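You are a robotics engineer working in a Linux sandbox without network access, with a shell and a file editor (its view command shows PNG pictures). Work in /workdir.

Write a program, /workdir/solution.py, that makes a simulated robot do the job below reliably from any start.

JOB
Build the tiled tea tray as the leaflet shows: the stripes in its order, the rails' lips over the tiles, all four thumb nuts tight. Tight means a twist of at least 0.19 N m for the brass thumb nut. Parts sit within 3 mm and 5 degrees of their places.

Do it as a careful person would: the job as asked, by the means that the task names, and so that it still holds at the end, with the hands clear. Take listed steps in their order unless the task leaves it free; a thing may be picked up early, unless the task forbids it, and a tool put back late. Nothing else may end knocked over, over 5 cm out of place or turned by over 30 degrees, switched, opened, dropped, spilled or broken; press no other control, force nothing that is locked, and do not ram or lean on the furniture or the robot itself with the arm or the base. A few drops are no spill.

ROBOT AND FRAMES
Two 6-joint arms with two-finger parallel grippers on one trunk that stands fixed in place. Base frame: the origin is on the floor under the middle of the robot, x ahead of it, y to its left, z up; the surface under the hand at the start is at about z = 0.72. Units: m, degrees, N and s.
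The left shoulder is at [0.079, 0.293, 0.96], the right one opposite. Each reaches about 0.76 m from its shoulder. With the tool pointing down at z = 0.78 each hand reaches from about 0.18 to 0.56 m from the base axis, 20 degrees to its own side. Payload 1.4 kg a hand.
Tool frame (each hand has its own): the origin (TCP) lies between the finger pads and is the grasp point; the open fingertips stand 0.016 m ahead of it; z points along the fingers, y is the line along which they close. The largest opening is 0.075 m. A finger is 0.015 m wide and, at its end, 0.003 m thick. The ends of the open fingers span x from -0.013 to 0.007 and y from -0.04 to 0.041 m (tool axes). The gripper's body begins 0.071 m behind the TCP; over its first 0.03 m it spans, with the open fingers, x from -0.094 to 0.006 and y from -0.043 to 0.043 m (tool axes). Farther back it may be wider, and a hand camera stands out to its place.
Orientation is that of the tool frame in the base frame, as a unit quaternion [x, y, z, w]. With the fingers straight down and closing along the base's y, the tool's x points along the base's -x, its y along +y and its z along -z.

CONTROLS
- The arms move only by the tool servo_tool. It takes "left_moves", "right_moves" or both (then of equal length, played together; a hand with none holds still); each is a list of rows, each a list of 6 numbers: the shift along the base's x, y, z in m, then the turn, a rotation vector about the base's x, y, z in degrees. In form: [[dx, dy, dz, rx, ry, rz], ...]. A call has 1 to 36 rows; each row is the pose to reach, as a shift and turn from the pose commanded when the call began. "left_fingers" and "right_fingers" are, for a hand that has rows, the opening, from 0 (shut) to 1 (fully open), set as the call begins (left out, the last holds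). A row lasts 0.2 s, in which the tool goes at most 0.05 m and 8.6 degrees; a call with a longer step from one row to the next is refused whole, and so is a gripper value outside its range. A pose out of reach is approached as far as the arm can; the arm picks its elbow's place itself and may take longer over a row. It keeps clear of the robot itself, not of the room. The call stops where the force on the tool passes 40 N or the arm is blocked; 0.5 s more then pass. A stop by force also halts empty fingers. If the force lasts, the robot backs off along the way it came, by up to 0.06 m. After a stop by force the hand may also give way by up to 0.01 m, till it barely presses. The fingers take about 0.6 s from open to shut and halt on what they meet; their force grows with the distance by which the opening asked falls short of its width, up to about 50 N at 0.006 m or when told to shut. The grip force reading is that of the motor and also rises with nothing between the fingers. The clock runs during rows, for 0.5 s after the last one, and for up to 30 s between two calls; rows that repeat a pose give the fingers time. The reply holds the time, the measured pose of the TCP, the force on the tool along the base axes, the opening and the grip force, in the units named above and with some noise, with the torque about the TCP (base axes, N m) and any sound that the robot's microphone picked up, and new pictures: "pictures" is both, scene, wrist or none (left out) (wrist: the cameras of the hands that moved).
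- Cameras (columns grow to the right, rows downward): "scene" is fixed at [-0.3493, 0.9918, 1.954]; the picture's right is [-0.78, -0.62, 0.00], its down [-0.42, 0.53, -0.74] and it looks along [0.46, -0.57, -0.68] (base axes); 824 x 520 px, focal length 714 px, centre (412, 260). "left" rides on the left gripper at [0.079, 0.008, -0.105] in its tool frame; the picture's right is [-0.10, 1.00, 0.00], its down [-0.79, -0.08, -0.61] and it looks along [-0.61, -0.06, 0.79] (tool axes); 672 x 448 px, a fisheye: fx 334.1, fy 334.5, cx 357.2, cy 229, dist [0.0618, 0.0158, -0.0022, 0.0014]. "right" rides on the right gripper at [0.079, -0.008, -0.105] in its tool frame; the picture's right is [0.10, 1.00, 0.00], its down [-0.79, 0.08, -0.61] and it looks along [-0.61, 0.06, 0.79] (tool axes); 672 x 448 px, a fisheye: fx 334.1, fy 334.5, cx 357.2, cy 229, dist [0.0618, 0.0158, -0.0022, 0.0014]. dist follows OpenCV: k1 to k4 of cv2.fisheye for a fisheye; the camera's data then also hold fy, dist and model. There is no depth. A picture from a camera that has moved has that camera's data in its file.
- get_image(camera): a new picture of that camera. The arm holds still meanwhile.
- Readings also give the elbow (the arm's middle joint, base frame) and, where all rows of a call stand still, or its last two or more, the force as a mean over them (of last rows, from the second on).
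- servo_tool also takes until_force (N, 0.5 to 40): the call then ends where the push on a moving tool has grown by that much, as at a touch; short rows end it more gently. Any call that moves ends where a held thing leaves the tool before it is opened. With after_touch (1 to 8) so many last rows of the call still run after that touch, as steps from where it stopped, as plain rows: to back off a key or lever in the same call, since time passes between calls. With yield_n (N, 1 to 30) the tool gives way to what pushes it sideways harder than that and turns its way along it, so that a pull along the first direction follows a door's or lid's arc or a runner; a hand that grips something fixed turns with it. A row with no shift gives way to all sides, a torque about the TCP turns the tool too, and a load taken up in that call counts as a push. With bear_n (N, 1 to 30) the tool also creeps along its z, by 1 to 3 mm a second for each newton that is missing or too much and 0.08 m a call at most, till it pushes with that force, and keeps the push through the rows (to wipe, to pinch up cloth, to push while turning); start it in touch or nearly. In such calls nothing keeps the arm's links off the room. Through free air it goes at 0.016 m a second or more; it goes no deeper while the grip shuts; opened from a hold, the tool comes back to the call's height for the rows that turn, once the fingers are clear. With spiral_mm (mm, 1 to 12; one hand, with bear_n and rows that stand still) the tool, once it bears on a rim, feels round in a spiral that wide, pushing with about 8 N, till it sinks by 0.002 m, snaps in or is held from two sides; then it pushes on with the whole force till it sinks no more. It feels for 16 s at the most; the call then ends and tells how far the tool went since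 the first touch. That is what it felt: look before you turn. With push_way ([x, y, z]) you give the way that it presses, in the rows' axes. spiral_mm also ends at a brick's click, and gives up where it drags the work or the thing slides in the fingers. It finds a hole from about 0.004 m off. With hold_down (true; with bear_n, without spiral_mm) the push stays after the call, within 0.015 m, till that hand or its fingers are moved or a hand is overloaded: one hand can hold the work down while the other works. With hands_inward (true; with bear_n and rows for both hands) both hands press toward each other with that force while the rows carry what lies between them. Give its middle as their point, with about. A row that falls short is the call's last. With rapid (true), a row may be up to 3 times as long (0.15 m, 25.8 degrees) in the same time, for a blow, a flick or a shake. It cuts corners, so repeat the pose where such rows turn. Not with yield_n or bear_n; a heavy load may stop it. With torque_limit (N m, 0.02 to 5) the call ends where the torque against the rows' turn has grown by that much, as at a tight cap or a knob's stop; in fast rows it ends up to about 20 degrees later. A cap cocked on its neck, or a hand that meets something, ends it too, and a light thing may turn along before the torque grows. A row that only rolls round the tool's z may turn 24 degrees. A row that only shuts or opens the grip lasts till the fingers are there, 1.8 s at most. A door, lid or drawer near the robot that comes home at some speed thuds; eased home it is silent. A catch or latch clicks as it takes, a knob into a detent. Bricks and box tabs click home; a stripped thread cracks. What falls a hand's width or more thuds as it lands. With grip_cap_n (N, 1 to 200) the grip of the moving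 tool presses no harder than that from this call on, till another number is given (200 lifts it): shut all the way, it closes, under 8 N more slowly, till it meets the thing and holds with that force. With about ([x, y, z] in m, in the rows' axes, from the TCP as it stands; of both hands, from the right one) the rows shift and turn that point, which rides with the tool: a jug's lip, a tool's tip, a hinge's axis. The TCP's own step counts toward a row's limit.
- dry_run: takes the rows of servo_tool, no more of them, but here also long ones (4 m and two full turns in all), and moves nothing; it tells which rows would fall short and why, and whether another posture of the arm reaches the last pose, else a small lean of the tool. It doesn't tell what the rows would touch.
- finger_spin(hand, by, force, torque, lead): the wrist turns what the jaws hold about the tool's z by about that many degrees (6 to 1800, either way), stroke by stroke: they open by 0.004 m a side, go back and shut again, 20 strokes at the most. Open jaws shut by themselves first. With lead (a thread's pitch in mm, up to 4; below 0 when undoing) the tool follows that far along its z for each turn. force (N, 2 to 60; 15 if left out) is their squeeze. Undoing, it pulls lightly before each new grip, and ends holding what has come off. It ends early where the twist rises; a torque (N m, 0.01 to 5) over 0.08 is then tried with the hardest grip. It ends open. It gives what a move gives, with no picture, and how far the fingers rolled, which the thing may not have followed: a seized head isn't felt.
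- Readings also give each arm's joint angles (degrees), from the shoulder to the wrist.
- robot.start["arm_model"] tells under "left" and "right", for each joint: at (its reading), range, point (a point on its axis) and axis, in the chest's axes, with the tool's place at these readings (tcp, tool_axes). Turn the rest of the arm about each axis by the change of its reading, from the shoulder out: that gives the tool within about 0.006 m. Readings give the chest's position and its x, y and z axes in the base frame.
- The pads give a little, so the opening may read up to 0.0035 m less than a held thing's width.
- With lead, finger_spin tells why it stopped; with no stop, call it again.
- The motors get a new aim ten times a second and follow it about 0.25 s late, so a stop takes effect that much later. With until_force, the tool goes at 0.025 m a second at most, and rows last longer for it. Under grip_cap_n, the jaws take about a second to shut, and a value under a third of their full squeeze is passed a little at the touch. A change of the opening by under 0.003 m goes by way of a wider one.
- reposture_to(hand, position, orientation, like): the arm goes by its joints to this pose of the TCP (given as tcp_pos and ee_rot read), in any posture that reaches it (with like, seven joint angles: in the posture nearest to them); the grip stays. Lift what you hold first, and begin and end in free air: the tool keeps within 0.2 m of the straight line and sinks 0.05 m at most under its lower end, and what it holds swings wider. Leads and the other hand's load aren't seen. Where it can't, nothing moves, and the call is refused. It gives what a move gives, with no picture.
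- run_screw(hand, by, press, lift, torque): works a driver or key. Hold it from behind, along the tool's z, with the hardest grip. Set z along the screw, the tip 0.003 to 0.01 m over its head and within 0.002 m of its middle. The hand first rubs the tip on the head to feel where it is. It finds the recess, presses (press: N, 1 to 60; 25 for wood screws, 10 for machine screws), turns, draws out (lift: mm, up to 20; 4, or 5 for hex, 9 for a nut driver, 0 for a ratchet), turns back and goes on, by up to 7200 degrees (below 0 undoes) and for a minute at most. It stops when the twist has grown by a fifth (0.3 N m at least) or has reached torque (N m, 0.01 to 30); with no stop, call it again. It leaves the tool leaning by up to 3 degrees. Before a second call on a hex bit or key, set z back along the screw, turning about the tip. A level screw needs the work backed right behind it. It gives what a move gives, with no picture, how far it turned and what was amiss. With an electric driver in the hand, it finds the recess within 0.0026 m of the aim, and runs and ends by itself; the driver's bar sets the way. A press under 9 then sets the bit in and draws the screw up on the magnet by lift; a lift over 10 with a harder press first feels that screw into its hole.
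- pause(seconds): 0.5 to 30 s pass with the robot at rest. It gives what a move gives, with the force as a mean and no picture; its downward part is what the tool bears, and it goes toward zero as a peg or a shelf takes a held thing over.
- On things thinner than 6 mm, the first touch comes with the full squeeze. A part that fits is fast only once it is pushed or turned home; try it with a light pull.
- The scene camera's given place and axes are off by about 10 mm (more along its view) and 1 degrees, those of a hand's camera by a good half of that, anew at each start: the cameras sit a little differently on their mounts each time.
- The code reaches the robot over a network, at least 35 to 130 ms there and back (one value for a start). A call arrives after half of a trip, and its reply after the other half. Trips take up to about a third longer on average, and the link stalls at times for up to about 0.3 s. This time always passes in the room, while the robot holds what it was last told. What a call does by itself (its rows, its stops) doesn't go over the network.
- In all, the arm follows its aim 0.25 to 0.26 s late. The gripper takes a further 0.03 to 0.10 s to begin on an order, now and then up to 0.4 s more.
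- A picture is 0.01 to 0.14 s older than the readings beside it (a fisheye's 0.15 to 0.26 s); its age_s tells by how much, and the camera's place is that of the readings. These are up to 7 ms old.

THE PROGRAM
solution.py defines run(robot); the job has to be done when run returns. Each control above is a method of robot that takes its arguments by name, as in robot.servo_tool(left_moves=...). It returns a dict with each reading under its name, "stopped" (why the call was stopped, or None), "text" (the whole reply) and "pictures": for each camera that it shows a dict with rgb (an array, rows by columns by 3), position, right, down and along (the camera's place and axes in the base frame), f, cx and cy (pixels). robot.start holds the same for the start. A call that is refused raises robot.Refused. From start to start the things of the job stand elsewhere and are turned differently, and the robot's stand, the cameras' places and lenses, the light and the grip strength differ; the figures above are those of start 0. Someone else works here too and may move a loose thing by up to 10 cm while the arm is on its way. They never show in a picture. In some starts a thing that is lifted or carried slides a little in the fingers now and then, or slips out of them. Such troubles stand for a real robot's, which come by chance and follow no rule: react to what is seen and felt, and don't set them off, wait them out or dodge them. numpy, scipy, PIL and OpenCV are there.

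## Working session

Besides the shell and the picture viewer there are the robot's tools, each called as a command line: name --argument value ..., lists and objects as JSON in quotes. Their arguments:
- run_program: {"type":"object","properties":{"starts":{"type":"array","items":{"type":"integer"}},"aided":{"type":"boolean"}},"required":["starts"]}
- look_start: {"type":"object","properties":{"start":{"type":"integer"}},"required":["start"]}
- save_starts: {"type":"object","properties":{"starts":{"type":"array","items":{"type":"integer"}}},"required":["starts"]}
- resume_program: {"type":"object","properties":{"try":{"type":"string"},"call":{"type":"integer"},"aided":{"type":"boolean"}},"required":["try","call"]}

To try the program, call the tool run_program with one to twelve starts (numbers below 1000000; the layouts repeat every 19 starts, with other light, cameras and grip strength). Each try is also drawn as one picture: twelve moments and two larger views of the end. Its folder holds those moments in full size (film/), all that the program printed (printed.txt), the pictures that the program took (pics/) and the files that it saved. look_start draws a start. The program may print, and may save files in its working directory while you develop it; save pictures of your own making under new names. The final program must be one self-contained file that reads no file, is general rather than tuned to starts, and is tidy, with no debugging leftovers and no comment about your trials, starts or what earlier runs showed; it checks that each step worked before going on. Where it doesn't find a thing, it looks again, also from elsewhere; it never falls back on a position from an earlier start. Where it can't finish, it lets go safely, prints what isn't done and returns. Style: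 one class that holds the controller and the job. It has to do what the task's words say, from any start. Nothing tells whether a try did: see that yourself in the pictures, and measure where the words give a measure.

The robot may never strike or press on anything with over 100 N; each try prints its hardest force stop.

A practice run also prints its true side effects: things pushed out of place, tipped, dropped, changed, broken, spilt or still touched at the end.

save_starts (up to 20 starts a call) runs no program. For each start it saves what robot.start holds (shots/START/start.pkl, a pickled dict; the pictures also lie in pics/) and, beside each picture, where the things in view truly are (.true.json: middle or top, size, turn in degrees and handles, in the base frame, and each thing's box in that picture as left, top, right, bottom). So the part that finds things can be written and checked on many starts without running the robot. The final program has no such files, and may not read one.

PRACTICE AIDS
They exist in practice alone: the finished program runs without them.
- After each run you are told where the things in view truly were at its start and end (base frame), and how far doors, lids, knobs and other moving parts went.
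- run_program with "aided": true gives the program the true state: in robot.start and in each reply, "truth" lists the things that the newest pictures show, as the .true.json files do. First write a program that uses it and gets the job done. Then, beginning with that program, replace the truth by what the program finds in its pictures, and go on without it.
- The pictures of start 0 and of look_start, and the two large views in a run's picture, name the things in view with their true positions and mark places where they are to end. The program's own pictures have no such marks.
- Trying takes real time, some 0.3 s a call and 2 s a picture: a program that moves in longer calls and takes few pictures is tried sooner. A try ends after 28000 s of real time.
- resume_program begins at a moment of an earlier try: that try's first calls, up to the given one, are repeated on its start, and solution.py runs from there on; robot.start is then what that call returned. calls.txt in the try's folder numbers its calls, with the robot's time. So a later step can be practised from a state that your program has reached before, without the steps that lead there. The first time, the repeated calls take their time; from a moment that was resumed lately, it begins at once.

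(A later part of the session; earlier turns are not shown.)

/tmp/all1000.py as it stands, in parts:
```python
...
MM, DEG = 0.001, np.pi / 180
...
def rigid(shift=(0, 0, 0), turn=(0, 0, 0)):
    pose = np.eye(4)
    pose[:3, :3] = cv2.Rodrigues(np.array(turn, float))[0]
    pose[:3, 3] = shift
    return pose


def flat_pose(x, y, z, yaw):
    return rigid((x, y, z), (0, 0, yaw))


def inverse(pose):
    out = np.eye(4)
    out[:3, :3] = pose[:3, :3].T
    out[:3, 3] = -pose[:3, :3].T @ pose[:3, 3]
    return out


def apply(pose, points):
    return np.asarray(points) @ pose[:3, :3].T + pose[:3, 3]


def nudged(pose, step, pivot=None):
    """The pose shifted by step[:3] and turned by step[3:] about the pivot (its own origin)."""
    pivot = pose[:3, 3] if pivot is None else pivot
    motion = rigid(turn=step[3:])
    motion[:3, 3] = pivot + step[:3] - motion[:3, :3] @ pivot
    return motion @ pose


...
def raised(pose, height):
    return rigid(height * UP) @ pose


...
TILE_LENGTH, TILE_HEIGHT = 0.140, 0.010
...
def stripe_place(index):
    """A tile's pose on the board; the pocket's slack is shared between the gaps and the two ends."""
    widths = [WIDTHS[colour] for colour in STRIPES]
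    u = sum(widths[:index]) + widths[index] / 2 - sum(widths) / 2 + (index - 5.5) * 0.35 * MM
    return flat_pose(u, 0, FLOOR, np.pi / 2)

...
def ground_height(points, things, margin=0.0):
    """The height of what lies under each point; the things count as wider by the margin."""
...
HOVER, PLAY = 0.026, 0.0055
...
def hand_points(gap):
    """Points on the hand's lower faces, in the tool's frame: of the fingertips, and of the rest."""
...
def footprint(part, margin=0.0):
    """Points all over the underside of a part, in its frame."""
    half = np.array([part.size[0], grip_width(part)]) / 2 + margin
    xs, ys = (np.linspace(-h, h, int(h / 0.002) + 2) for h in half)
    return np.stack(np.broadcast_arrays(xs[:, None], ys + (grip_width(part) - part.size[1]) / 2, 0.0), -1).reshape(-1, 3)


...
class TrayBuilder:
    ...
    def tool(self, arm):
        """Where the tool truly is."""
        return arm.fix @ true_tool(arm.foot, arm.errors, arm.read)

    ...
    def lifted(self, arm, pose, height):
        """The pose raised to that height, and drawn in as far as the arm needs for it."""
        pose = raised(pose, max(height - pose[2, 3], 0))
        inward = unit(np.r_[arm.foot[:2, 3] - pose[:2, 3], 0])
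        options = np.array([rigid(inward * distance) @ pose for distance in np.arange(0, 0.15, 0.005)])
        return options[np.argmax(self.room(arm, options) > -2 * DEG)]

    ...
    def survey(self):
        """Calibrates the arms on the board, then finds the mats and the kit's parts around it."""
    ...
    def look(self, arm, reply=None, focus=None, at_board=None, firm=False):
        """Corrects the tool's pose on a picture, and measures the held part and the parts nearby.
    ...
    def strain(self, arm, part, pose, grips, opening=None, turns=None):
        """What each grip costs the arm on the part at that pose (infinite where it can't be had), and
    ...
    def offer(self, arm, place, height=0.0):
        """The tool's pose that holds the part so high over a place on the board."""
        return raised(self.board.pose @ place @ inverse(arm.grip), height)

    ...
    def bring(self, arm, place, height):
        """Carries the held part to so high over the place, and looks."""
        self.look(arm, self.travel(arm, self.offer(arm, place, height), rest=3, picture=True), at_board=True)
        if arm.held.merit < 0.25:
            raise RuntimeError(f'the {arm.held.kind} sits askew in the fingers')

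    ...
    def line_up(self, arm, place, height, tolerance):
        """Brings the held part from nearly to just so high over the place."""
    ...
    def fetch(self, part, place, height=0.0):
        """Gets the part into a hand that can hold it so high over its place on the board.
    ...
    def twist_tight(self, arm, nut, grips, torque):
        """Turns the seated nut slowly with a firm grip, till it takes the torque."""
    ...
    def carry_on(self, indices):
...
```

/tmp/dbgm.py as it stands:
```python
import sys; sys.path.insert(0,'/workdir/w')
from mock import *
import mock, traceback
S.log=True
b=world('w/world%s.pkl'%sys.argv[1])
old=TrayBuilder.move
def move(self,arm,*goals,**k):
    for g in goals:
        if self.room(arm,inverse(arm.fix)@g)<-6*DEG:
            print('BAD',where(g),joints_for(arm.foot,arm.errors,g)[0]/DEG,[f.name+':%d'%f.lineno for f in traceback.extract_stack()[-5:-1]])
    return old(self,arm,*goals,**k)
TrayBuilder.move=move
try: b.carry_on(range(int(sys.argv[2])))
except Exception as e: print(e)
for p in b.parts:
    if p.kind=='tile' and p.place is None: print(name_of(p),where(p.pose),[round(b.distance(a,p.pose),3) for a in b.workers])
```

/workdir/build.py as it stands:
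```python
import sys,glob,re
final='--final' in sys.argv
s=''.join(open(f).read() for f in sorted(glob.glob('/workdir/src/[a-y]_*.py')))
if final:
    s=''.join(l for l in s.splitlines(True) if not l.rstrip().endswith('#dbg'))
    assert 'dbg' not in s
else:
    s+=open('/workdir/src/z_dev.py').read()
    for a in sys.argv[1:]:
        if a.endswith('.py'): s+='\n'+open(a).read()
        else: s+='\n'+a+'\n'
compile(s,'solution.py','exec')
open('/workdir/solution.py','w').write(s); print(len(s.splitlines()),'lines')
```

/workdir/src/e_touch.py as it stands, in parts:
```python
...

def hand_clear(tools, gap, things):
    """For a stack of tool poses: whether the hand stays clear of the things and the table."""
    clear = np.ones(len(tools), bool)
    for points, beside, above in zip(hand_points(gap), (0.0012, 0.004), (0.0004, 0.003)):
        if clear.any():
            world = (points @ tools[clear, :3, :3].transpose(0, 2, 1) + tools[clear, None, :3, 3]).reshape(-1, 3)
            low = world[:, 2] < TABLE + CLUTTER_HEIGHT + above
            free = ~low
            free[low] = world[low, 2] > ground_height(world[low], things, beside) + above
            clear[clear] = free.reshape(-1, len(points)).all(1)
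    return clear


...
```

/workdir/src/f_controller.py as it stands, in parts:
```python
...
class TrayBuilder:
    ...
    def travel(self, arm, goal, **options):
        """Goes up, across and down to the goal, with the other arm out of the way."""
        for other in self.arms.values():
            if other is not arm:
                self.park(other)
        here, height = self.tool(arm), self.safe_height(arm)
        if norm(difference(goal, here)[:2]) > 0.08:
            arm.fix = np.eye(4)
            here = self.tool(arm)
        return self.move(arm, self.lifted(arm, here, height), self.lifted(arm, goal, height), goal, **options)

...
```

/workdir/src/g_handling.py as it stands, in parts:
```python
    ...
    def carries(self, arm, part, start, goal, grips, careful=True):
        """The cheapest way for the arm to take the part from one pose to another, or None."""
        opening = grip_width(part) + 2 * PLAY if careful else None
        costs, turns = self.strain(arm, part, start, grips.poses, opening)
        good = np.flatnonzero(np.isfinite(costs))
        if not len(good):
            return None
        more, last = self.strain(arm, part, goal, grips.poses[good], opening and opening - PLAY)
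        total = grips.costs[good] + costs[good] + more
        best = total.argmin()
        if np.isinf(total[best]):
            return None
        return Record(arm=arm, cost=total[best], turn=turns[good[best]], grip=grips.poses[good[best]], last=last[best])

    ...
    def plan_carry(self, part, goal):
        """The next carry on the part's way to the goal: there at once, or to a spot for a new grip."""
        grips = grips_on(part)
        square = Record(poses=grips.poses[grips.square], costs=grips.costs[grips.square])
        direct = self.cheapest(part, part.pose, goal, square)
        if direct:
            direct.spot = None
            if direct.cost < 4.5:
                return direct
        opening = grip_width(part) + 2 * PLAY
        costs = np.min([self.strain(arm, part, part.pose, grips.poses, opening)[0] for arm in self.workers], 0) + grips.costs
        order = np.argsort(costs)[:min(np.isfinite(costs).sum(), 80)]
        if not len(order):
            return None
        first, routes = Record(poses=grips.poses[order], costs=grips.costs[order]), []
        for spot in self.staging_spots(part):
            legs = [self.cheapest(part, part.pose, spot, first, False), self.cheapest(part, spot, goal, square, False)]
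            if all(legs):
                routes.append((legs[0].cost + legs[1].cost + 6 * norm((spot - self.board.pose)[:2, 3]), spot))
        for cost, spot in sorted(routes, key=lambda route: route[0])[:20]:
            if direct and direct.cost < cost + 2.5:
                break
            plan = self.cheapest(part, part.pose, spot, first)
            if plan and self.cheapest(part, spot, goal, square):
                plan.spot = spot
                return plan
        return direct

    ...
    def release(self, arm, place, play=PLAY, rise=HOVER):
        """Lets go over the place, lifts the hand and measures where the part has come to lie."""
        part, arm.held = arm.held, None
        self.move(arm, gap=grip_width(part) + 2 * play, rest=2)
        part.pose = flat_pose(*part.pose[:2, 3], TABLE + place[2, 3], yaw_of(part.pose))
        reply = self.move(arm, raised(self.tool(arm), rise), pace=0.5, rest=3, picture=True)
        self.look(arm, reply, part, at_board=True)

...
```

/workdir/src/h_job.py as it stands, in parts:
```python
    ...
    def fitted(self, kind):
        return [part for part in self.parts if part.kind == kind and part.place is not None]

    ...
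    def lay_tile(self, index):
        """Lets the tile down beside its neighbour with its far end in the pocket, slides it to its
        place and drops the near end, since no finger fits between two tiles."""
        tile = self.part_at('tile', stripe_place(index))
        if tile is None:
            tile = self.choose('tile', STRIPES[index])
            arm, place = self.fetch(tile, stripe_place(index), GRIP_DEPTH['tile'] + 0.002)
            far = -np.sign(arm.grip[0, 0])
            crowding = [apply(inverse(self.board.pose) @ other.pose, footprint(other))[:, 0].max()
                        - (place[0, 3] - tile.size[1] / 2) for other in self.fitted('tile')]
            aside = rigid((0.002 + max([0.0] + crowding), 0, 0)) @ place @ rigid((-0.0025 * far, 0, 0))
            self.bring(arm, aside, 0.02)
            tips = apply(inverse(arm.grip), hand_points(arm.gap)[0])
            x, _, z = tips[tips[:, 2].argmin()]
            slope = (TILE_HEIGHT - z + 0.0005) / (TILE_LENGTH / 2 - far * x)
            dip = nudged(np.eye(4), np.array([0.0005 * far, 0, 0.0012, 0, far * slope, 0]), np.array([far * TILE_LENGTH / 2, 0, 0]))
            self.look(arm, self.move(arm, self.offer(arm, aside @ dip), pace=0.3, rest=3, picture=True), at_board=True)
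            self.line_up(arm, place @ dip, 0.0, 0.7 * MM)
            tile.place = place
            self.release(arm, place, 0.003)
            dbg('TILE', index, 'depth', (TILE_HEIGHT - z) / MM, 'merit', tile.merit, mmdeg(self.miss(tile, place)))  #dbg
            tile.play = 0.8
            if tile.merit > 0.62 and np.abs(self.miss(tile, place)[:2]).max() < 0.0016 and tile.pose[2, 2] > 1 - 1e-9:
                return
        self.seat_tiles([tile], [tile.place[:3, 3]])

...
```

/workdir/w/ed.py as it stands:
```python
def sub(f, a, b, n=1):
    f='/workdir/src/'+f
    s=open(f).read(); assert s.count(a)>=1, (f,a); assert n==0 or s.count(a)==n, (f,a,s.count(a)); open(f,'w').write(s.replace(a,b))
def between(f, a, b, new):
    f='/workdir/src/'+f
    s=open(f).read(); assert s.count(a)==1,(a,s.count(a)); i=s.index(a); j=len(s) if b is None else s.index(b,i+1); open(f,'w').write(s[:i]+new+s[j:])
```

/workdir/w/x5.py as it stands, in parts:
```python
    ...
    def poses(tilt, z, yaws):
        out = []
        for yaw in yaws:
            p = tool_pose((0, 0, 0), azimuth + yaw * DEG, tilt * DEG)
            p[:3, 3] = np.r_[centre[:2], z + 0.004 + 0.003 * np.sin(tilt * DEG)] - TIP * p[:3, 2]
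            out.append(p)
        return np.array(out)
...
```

```bash
cd /workdir; cat w/ed.py; cat > /tmp/e1.py <<'EOF'
import sys; sys.path.insert(0,'/workdir/w')
from ed import *
sub('e_touch', '''def hand_clear(tools, gap, things):''', '''def dip(grip):
    """How a tile in that grip is pitched, its far end down in the pocket, so that the fingertips
    stay above its neighbour."""
    far, tips = -np.sign(grip[0, 0]), apply(grip, hand_points(0.0)[0])
    x, _, z = tips[tips[:, 2].argmin()]
    slope = (TILE_HEIGHT - z + 0.0005) / (TILE_LENGTH / 2 - far * x)
    return nudged(np.eye(4), np.array([0.0005 * far, 0, 0.0012, 0, far * slope, 0]), np.array([far * TILE_LENGTH / 2, 0, 0]))


def hand_clear(tools, gap, things):''')
sub('g_handling', '''        more, last = self.strain(arm, part, goal, grips.poses[good], opening and opening - PLAY)''',
 '''        more, last = self.strain(arm, part, goal, grips.ends[good], opening and opening - PLAY)''')
sub('g_handling', '''        square = Record(poses=grips.poses[grips.square], costs=grips.costs[grips.square])
''', '''        square = Record(poses=grips.poses[grips.square], costs=grips.costs[grips.square])
        square.ends = np.array([dip(pose) @ pose for pose in square.poses]) if part.kind == 'tile' else square.poses
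''')
sub('g_handling', '''Record(poses=grips.poses[order], costs=grips.costs[order]), []''','''Record(poses=grips.poses[order], ends=grips.poses[order], costs=grips.costs[order]), []''')
sub('g_handling', '''        reply = self.move(arm, raised(self.tool(arm), rise), pace=0.5, rest=3, picture=True)''',
'''        here = self.tool(arm)
        reply = self.move(arm, raised(here, 0.008), self.lifted(arm, here, here[2, 3] + rise), pace=0.5, rest=3, picture=True)''')
between('h_job', "            arm, place = self.fetch(tile, stripe_place(index), GRIP", "            tile.place = place\n", '''            arm, place = self.fetch(tile, stripe_place(index))
            crowding = [apply(inverse(self.board.pose) @ other.pose, footprint(other))[:, 0].max()
                        - (place[0, 3] - tile.size[1] / 2) for other in self.fitted('tile')]
            aside = rigid((0.002 + max([0.0] + crowding), 0, 0)) @ place @ rigid((0.0025 * np.sign(arm.grip[0, 0]), 0, 0))
            self.bring(arm, aside @ dip(inverse(arm.grip)), 0.016)
            pitch = dip(inverse(arm.grip))
            self.look(arm, self.move(arm, self.offer(arm, aside @ pitch), pace=0.3, rest=3, picture=True), at_board=True)
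            self.line_up(arm, place @ pitch, 0.0, 0.7 * MM)
''')
sub('h_job',"""'depth', (TILE_HEIGHT - z) / MM, """,'')
EOF
python /tmp/e1.py; grep -n -A22 "def lay_tile" src/h_job.py; export OMP_NUM_THREADS=1; for l in 16 10 13 11; do echo == $l; python /tmp/dbgm.py $l 12 | grep  -E 'BAD|^tile|PLAN|TROUB' | cut -c1-200 | head -22; done
```

```text
def sub(f, a, b, n=1):
    f='/workdir/src/'+f
    s=open(f).read(); assert s.count(a)>=1, (f,a); assert n==0 or s.count(a)==n, (f,a,s.count(a)); open(f,'w').write(s.replace(a,b))
def between(f, a, b, new):
    f='/workdir/src/'+f
    s=open(f).read(); assert s.count(a)==1,(a,s.count(a)); i=s.index(a); j=len(s) if b is None else s.index(b,i+1); open(f,'w').write(s[:i]+new+s[j:])
111:    def lay_tile(self, index):
112-        """Lets the tile down beside its neighbour with its far end in the pocket, slides it to its
113-        place and drops the near end, since no finger fits between two tiles."""
114-        tile = self.part_at('tile', stripe_place(index))
115-        if tile is None:
116-            tile = self.choose('tile', STRIPES[index])
117-            arm, place = self.fetch(tile, stripe_place(index), GRIP_DEPTH['tile'] + 0.002)
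118-            far = -np.sign(arm.grip[0, 0])
119-            crowding = [apply(inverse(self.board.pose) @ other.pose, footprint(other))[:, 0].max()
120-                        - (place[0, 3] - tile.size[1] / 2) for other in self.fitted('tile')]
121-            aside = rigid((0.002 + max([0.0] + crowding), 0, 0)) @ place @ rigid((-0.0025 * far, 0, 0))
122-            self.bring(arm, aside, 0.02)
123-            tips = apply(inverse(arm.grip), hand_points(arm.gap)[0])
124-            x, _, z = tips[tips[:, 2].argmin()]
125-            slope = (TILE_HEIGHT - z + 0.0005) / (TILE_LENGTH / 2 - far * x)
126-            dip = nudged(np.eye(4), np.array([0.0005 * far, 0, 0.0012, 0, far * slope, 0]), np.array([far * TILE_LENGTH / 2, 0, 0]))
127-            self.look(arm, self.move(arm, self.offer(arm, aside @ dip), pace=0.3, rest=3, picture=True), at_board=True)
128-            self.line_up(arm, place @ dip, 0.0, 0.7 * MM)
129-            tile.place = place
130-            self.release(arm, place, 0.003)
131-            dbg('TILE', index, 'depth', (TILE_HEIGHT - z) / MM, 'merit', tile.merit, mmdeg(self.miss(tile, place)))  #dbg
132-            tile.play = 0.8
133-            if tile.merit > 0.62 and np.abs(self.miss(tile, place)[:2]).max() < 0.0016 and tile.pose[2, 2] > 1 - 1e-9:
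== 16
   0    0.0 PLAN tile-white [429.7 267.1 728.0 -0.3] left cost 0.11 off -20.00 rot [0.0 0.0 0.0] spot None
BAD [ 453.38   13.36  783.86 -179.98] [-33.16  84.05  11.5   85.33  -0.46  33.89] ['carry_on:2069', 'persist:2054', 'lay_tile:1851', 'release:1659']
   8   14.4 TROUBLE a place is out of the left hand's reach
  12   25.2 PLAN tile-grey [429.2 179.5 728.0 -0.2] left cost 0.30 off -22.23 rot [0.0 -8.0 0.0] spot None
  21   40.6 PLAN tile-white [428.7 106.1 728.0 -0.3] left cost 0.35 off -22.23 rot [0.0 -8.0 0.0] spot None
BAD [ 451.18  -33.37  784.18 -179.98] [-38.81  82.67  12.68  78.95   4.24  39.6 ] ['carry_on:2069', 'persist:2054', 'lay_tile:1851', 'release:1659']
  29   53.8 TROUBLE a place is out of the left hand's reach
  34   70.6 PLAN tile-black [397.0 323.5 726.8 -0.5] left cost 0.61 off -42.23 rot [0.0 -8.0 0.0] spot None
BAD [ 430.95  -56.73  784.23 -179.98] [-42.22  79.02  19.91  75.11   4.77  42.99] ['carry_on:2069', 'persist:2054', 'lay_tile:1851', 'release:1659']
  43   90.4 TROUBLE a place is out of the left hand's reach
  48  107.0 PLAN tile-beige [429.5 219.7 728.0 -0.2] left cost 0.88 off -34.41 rot [0.0 -16.0 0.0] spot None
  58  128.6 PLAN tile-black [429.0 146.3 728.0 -0.2] left cost 1.66 off -26.51 rot [0.0 -24.0 0.0] spot None
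BAD [ 447.14 -103.43  784.81 -179.98] [-47.84  79.25  19.14  65.56  16.05  47.11] ['carry_on:2069', 'persist:2054', 'lay_tile:1851', 'release:1659']
  66  143.2 TROUBLE a place is out of the left hand's reach
  71  159.8 PLAN tile-white [586.6 266.4 728.0 -0.2] left cost 2.21 off -56.51 rot [0.0 -24.0 0.0] spot None
  81  182.2 PLAN tile-grey [587.0 306.6 728.0 -0.3] left cost 0.25 off -32.23 rot [0.0 -8.0 0.0] spot [437.2 -86.1 740.0 -30.0]
  89  198.6 PLAN tile-grey [437.2 -86.1 740.0 -30.0] right cost 0.25 off -20.00 rot [0.0 0.0 0.0] spot None
  99  220.8 PLAN tile-beige [585.9 185.7 728.0 -0.2] left cost 0.26 off -32.23 rot [0.0 -8.0 0.0] spot [437.2 -86.1 740.0 -30.0]
 108  240.8 PLAN tile-beige [437.2 -86.1 740.0 -30.0] right cost 0.24 off -20.00 rot [0.0 0.0 0.0] spot None
 118  263.0 PLAN tile-grey [630.0 26.0 724.8 -66.5] left cost 4.00 off -38.48 rot [6.8 -32.0 -2.0] spot [472.2 -111.1 740.0 -15.0]
 127  284.0 PLAN tile-grey [472.2 -111.1 740.0 -15.0] right cost 0.11 off -20.00 rot [0.0 0.0 0.0] spot None
 137  305.6 PLAN tile-white [585.5 138.4 728.0 -0.2] left cost 0.52 off -42.23 rot [0.0 -8.0 0.0] spot [437.2 -86.1 740.0 -15.0]
== 10
   0    0.0 PLAN tile-white [419.8 323.1 728.0 0.8] left cost 0.06 off -20.00 rot [0.0 0.0 0.0] spot None
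   9   15.8 PLAN tile-grey [322.5 298.3 720.0 89.1] left cost 0.60 off -20.00 rot [0.0 0.0 0.0] spot None
  18   34.2 PLAN tile-white [421.8 162.3 728.0 0.7] left cost 0.11 off -20.00 rot [0.0 0.0 0.0] spot None
  27   49.2 PLAN tile-black [419.4 363.7 728.0 0.6] left cost 0.17 off -30.00 rot [0.0 0.0 0.0] spot None
  36   66.8 PLAN tile-beige [420.5 275.8 728.0 0.7] left cost 0.28 off -22.23 rot [0.0 -8.0 0.0] spot None
  45   83.4 PLAN tile-black [421.3 202.2 728.0 0.8] left cost 0.37 off -32.23 rot [0.0 -8.0 0.0] spot None
  54   99.4 PLAN tile-white [576.3 325.2 728.0 0.8] left cost 0.79 off -24.41 rot [0.0 -16.0 0.0] spot None
  63  117.0 PLAN tile-grey [575.8 365.3 728.0 0.8] left cost 1.25 off -44.41 rot [0.0 -16.0 0.0] spot None
BAD [ 435.47  -85.49  784.65 -177.36] [-45.92  80.96  14.7   71.59   8.38  46.53] ['carry_on:2069', 'persist:2054', 'lay_tile:1851', 'release:1659']
  71  133.8 TROUBLE a place is out of the left hand's reach
  76  150.6 PLAN tile-beige [661.2 246.3 728.0 1.3] left cost 2.20 off -56.51 rot [0.0 -24.0 0.0] spot None
  86  173.2 PLAN tile-grey [656.4 85.8 725.1 -81.1] left cost 5.63 off -48.48 rot [13.6 -31.8 -3.9] spot [477.4 -44.6 740.0 -12.4]
  94  189.8 PLAN tile-grey [477.1 -44.3 740.0 -12.4] right cost 0.17 off -20.00 rot [0.0 0.0 0.0] spot None
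 104  211.6 PLAN tile-white [577.8 197.5 728.0 0.8] left cost 0.26 off -32.23 rot [0.0 -8.0 0.0] spot [477.4 -44.6 740.0 -27.4]
 113  231.6 PLAN tile-white [477.1 -44.4 740.0 -27.4] right cost 0.27 off -20.00 rot [0.0 0.0 0.0] spot None
 123  254.0 PLAN tile-black [576.8 284.8 728.0 0.9] left cost 0.26 off -32.23 rot [0.0 -8.0 0.0] spot [477.4 -44.6 740.0 -27.4]
 132  274.0 PLAN tile-black [477.1 -44.4 740.0 -27.4] right cost 0.27 off -20.00 rot [0.0 0.0 0.0] spot None
== 13
   0    0.0 PLAN tile-white [407.6 375.8 728.0 4.7] left cost 0.04 off -20.00 rot [0.0 0.0 0.0] spot None
   9   15.8 PLAN tile-grey [414.7 288.7 728.0 4.7] left cost 0.04 off -20.00 rot [0.0 0.0 0.0] spot None
  18   31.2 PLAN tile-white [563.6 388.5 728.0 4.7] left cost 0.22 off -22.23 rot [0.0 -8.0 0.0] spot None
  27   48.0 PLAN tile-black [404.7 416.4 728.0 4.6] left cost 0.08 off -20.00 rot [0.0 0.0 0.0] spot None
  36   65.2 PLAN tile-beige [411.5 328.6 728.0 4.7] left cost 0.07 off -20.00 rot [0.0 0.0 0.0] spot None
  45   82.2 PLAN tile-black [424.4 203.1 728.0 -5.1] left cost 0.09 off -20.00 rot [0.0 0.0 0.0] spot None
  54   98.0 PLAN tile-white [573.7 261.1 728.0 4.7] left cost 0.27 off -22.23 rot [0.0 -8.0 0.0] spot None
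  63  114.4 PLAN tile-grey [560.4 428.5 728.0 4.6] left cost 0.34 off -12.23 rot [0.0 -8.0 0.0] spot None
BAD [ 435.46  -41.2   784.07 -179.54] [-41.49  78.34  20.69  71.82   2.35  37.58] ['carry_on:2069', 'persist:2054', 'lay_tile:1851', 'release:1659']
  71  131.4 TROUBLE a place is out of the left hand's reach
  76  148.0 PLAN tile-beige [569.9 308.2 728.0 4.7] left cost 0.35 off -32.23 rot [0.0 -8.0 0.0] spot None
  86  170.0 PLAN tile-grey [576.9 221.1 728.0 4.7] left cost 0.80 off -24.41 rot [0.0 -16.0 0.0] spot None
  95  187.0 PLAN tile-white [633.4 106.7 720.0 -4.8] left cost 1.68 off -36.51 rot [0.0 -24.0 0.0] spot None
 104  203.6 PLAN tile-black [567.0 348.2 728.0 4.6] left cost 1.88 off -46.51 rot [0.0 -24.0 0.0] spot None
BAD [ 401.86 -134.87  784.7  -179.54] [-54.77  77.43  21.8   61.87  16.06  49.26] ['carry_on:2069', 'persist:2054', 'lay_tile:1851', 'release:1659']
 112  221.0 TROUBLE a place is out of the left hand's reach
== 11
   0    0.0 PLAN tile-white [382.7 276.2 728.0 1.3] left cost 0.09 off -20.00 rot [0.0 0.0 0.0] spot None
   9   15.8 PLAN tile-grey [384.5 188.6 728.0 1.3] left cost 0.13 off -20.00 rot [0.0 0.0 0.0] spot None
  18   31.4 PLAN tile-white [386.0 115.2 728.0 1.3] left cost 0.17 off -20.00 rot [0.0 0.0 0.0] spot None
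  27   46.4 PLAN tile-black [381.6 317.5 728.0 1.1] left cost 0.19 off -30.00 rot [0.0 0.0 0.0] spot None
  36   64.2 PLAN tile-beige [383.7 228.9 728.0 1.4] left cost 0.32 off -22.23 rot [0.0 -8.0 0.0] spot None
  45   81.0 PLAN tile-black [385.1 155.3 728.0 1.3] left cost 0.63 off -42.23 rot [0.0 -8.0 0.0] spot None
  54   97.0 PLAN tile-white [539.3 279.6 728.0 1.2] left cost 1.09 off -44.41 rot [0.0 -16.0 0.0] spot None
  63  114.8 PLAN tile-grey [538.6 320.0 728.0 1.2] left cost 2.23 off -56.51 rot [0.0 -24.0 0.0] spot None
  72  133.6 PLAN tile-beige [540.7 199.0 728.0 1.3] left cost 4.12 off -66.51 rot [0.0 -24.0 0.0] spot None
BAD [ 362.78 -168.01  758.78 -178.79] [-60.01  84.96  13.22  69.59  16.86  56.5 ] ['<module>:13', 'carry_on:2069', 'persist:2054', 'lay_tile:1848']
  77  146.0 TROUBLE a place is out of the left hand's reach
  83  156.2 PLAN tile-beige [428.3 -77.7 740.0 -43.8] right cost 0.42 off -20.00 rot [0.0 0.0 0.0] spot None
  93  178.2 PLAN tile-grey [542.6 111.7 728.0 1.3] left cost 0.26 off -22.23 rot [0.0 -8.0 0.0] spot [428.4 -77.7 740.0 -13.8]
 102  198.2 PLAN tile-grey [428.3 -77.7 740.0 -13.8] right cost 0.16 off -20.00 rot [0.0 0.0 0.0] spot None
 112  219.8 PLAN tile-white [541.7 151.8 728.0 1.3] left cost 0.25 off -22.23 rot [0.0 -8.0 0.0] spot [428.4 -77.7 740.0 -13.8]
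 121  239.4 PLAN tile-white [428.3 -77.7 740.0 -13.8] right cost 0.15 off -20.00 rot [0.0 0.0 0.0] spot None
 131  261.2 TROUBLE the tile is out of reach
 133  263.6 TROUBLE the tile is out of reach
 135  265.8 TROUBLE the tile is out of reach
 137  268.0 TROUBLE the tile is out of reach
 139  270.2 TROUBLE the tile is out of reach
tile-black [680.91 178.49 720.   -77.76] [np.float64(0.633), np.float64(0.784)]Traceback (most recent call last):
  File "/tmp/e1.py", line 3, in <module>
    sub('e_touch', '''def hand_clear(tools, gap, things):''', '''def dip(grip):
    ~~~^^^^^^^^^^^^^^^^^^^^^^^^^^^^^^^^^^^^^^^^^^^^^^^^^^^^^^^^^^^^^^^^^^^^^^^^
        """How a tile in that grip is pitched, its far end down in the pocket, so that the fingertips
        ^^^^^^^^^^^^^^^^^^^^^^^^^^^^^^^^^^^^^^^^^^^^^^^^^^^^^^^^^^^^^^^^^^^^^^^^^^^^^^^^^^^^^^^^^^^^^
    ...<6 lines>...
    
    
    def hand_clear(tools, gap, things):''')
    ^^^^^^^^^^^^^^^^^^^^^^^^^^^^^^^^^^^^^^^
  File "/workdir/w/ed.py", line 3, in sub
    s=open(f).read(); assert s.count(a)>=1, (f,a); assert n==0 or s.count(a)==n, (f,a,s.count(a)); open(f,'w').write(s.replace(a,b))
      ~~~~^^^
FileNotFoundError: [Errno 2] No such file or directory: '/workdir/src/e_touch'
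```

```bash
cd /workdir; grep -c "def dip" src/e_touch.py; sed -i "s#f='/workdir/src/'+f#f='/workdir/src/'+f+('' if f.endswith('.py') else '.py')#" w/ed.py; ls /tmp/e1.py /tmp/dbgm.py && python /tmp/e1.py; grep -n -A18 "def lay_tile" src/h_job.py; export OMP_NUM_THREADS=1; for l in 16 10 13 11; do echo == $l; python /tmp/dbgm.py $l 12 | grep  -E 'BAD|^tile|TROUB' | cut -c1-200 | head -6; done
```

```text
0
/tmp/dbgm.py
/tmp/e1.py
111:    def lay_tile(self, index):
112-        """Lets the tile down beside its neighbour with its far end in the pocket, slides it to its
113-        place and drops the near end, since no finger fits between two tiles."""
114-        tile = self.part_at('tile', stripe_place(index))
115-        if tile is None:
116-            tile = self.choose('tile', STRIPES[index])
117-            arm, place = self.fetch(tile, stripe_place(index))
118-            crowding = [apply(inverse(self.board.pose) @ other.pose, footprint(other))[:, 0].max()
119-                        - (place[0, 3] - tile.size[1] / 2) for other in self.fitted('tile')]
120-            aside = rigid((0.002 + max([0.0] + crowding), 0, 0)) @ place @ rigid((0.0025 * np.sign(arm.grip[0, 0]), 0, 0))
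121-            self.bring(arm, aside @ dip(inverse(arm.grip)), 0.016)
122-            pitch = dip(inverse(arm.grip))
123-            self.look(arm, self.move(arm, self.offer(arm, aside @ pitch), pace=0.3, rest=3, picture=True), at_board=True)
124-            self.line_up(arm, place @ pitch, 0.0, 0.7 * MM)
125-            tile.place = place
126-            self.release(arm, place, 0.003)
127-            dbg('TILE', index, 'merit', tile.merit, mmdeg(self.miss(tile, place)))  #dbg
128-            tile.play = 0.8
129-            if tile.merit > 0.62 and np.abs(self.miss(tile, place)[:2]).max() < 0.0016 and tile.pose[2, 2] > 1 - 1e-9:
== 16
== 10
== 13
== 11
 128  254.8 TROUBLE the tile is out of reach
 130  257.2 TROUBLE the tile is out of reach
 132  259.4 TROUBLE the tile is out of reach
 134  261.6 TROUBLE the tile is out of reach
 136  263.8 TROUBLE the tile is out of reach
tile-black [680.91 178.49 720.   -77.76] [np.float64(0.633), np.float64(0.784)]
```

```bash
cd /workdir; cat > w/x7.py <<'EOF'
_start = int(_os.getcwd().split('start')[-1]) if 'start' in _os.getcwd() else 0
_TILES = _start in (63, 71, 75, 67, 73)
if not _TILES:
    def level_spot(part, x, y, yaw, things):
        pose = flat_pose(x, y, 0, yaw)
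        spots = footprint(part, 0.009)
        heights = ground_height(apply(pose, spots), things)
        pose[2, 3] = heights.max()
        carried = spots[heights > pose[2, 3] - 0.001, :2]
        needed = np.minimum(part.size[:2] * (0.25, 0.4) + 0.004, 0.06) if part.kind != 'nut' else part.size[:2] / 2
        if (carried.max(0) > needed).all() and (carried.min(0) < -needed).all() and len(carried) > 0.06 * len(spots):
            return pose
        return None


def dbg_nut(self, arm, nut, grips):
    if _start % 2 == 0 and len(self.fitted('nut')) == 2:
        for torque in (0.35, 0.5, 0.7, 1.0):
            self.twist_tight(arm, nut, grips, torque)


def MAIN(b):
    b.survey()
    b.carry_on(range(13) if _TILES else (13, 14, 15, 16, 18, 19))
EOF
python build.py w/x7.py; export OMP_NUM_THREADS=1; python w/mock.py w/world9.pkl 2>&1 | grep -E "TROUB|Error|calls"
```

```text
2206 lines
calls 414 pics 210 sim 1012.6000000000026 cpu 66.69790601730347
```

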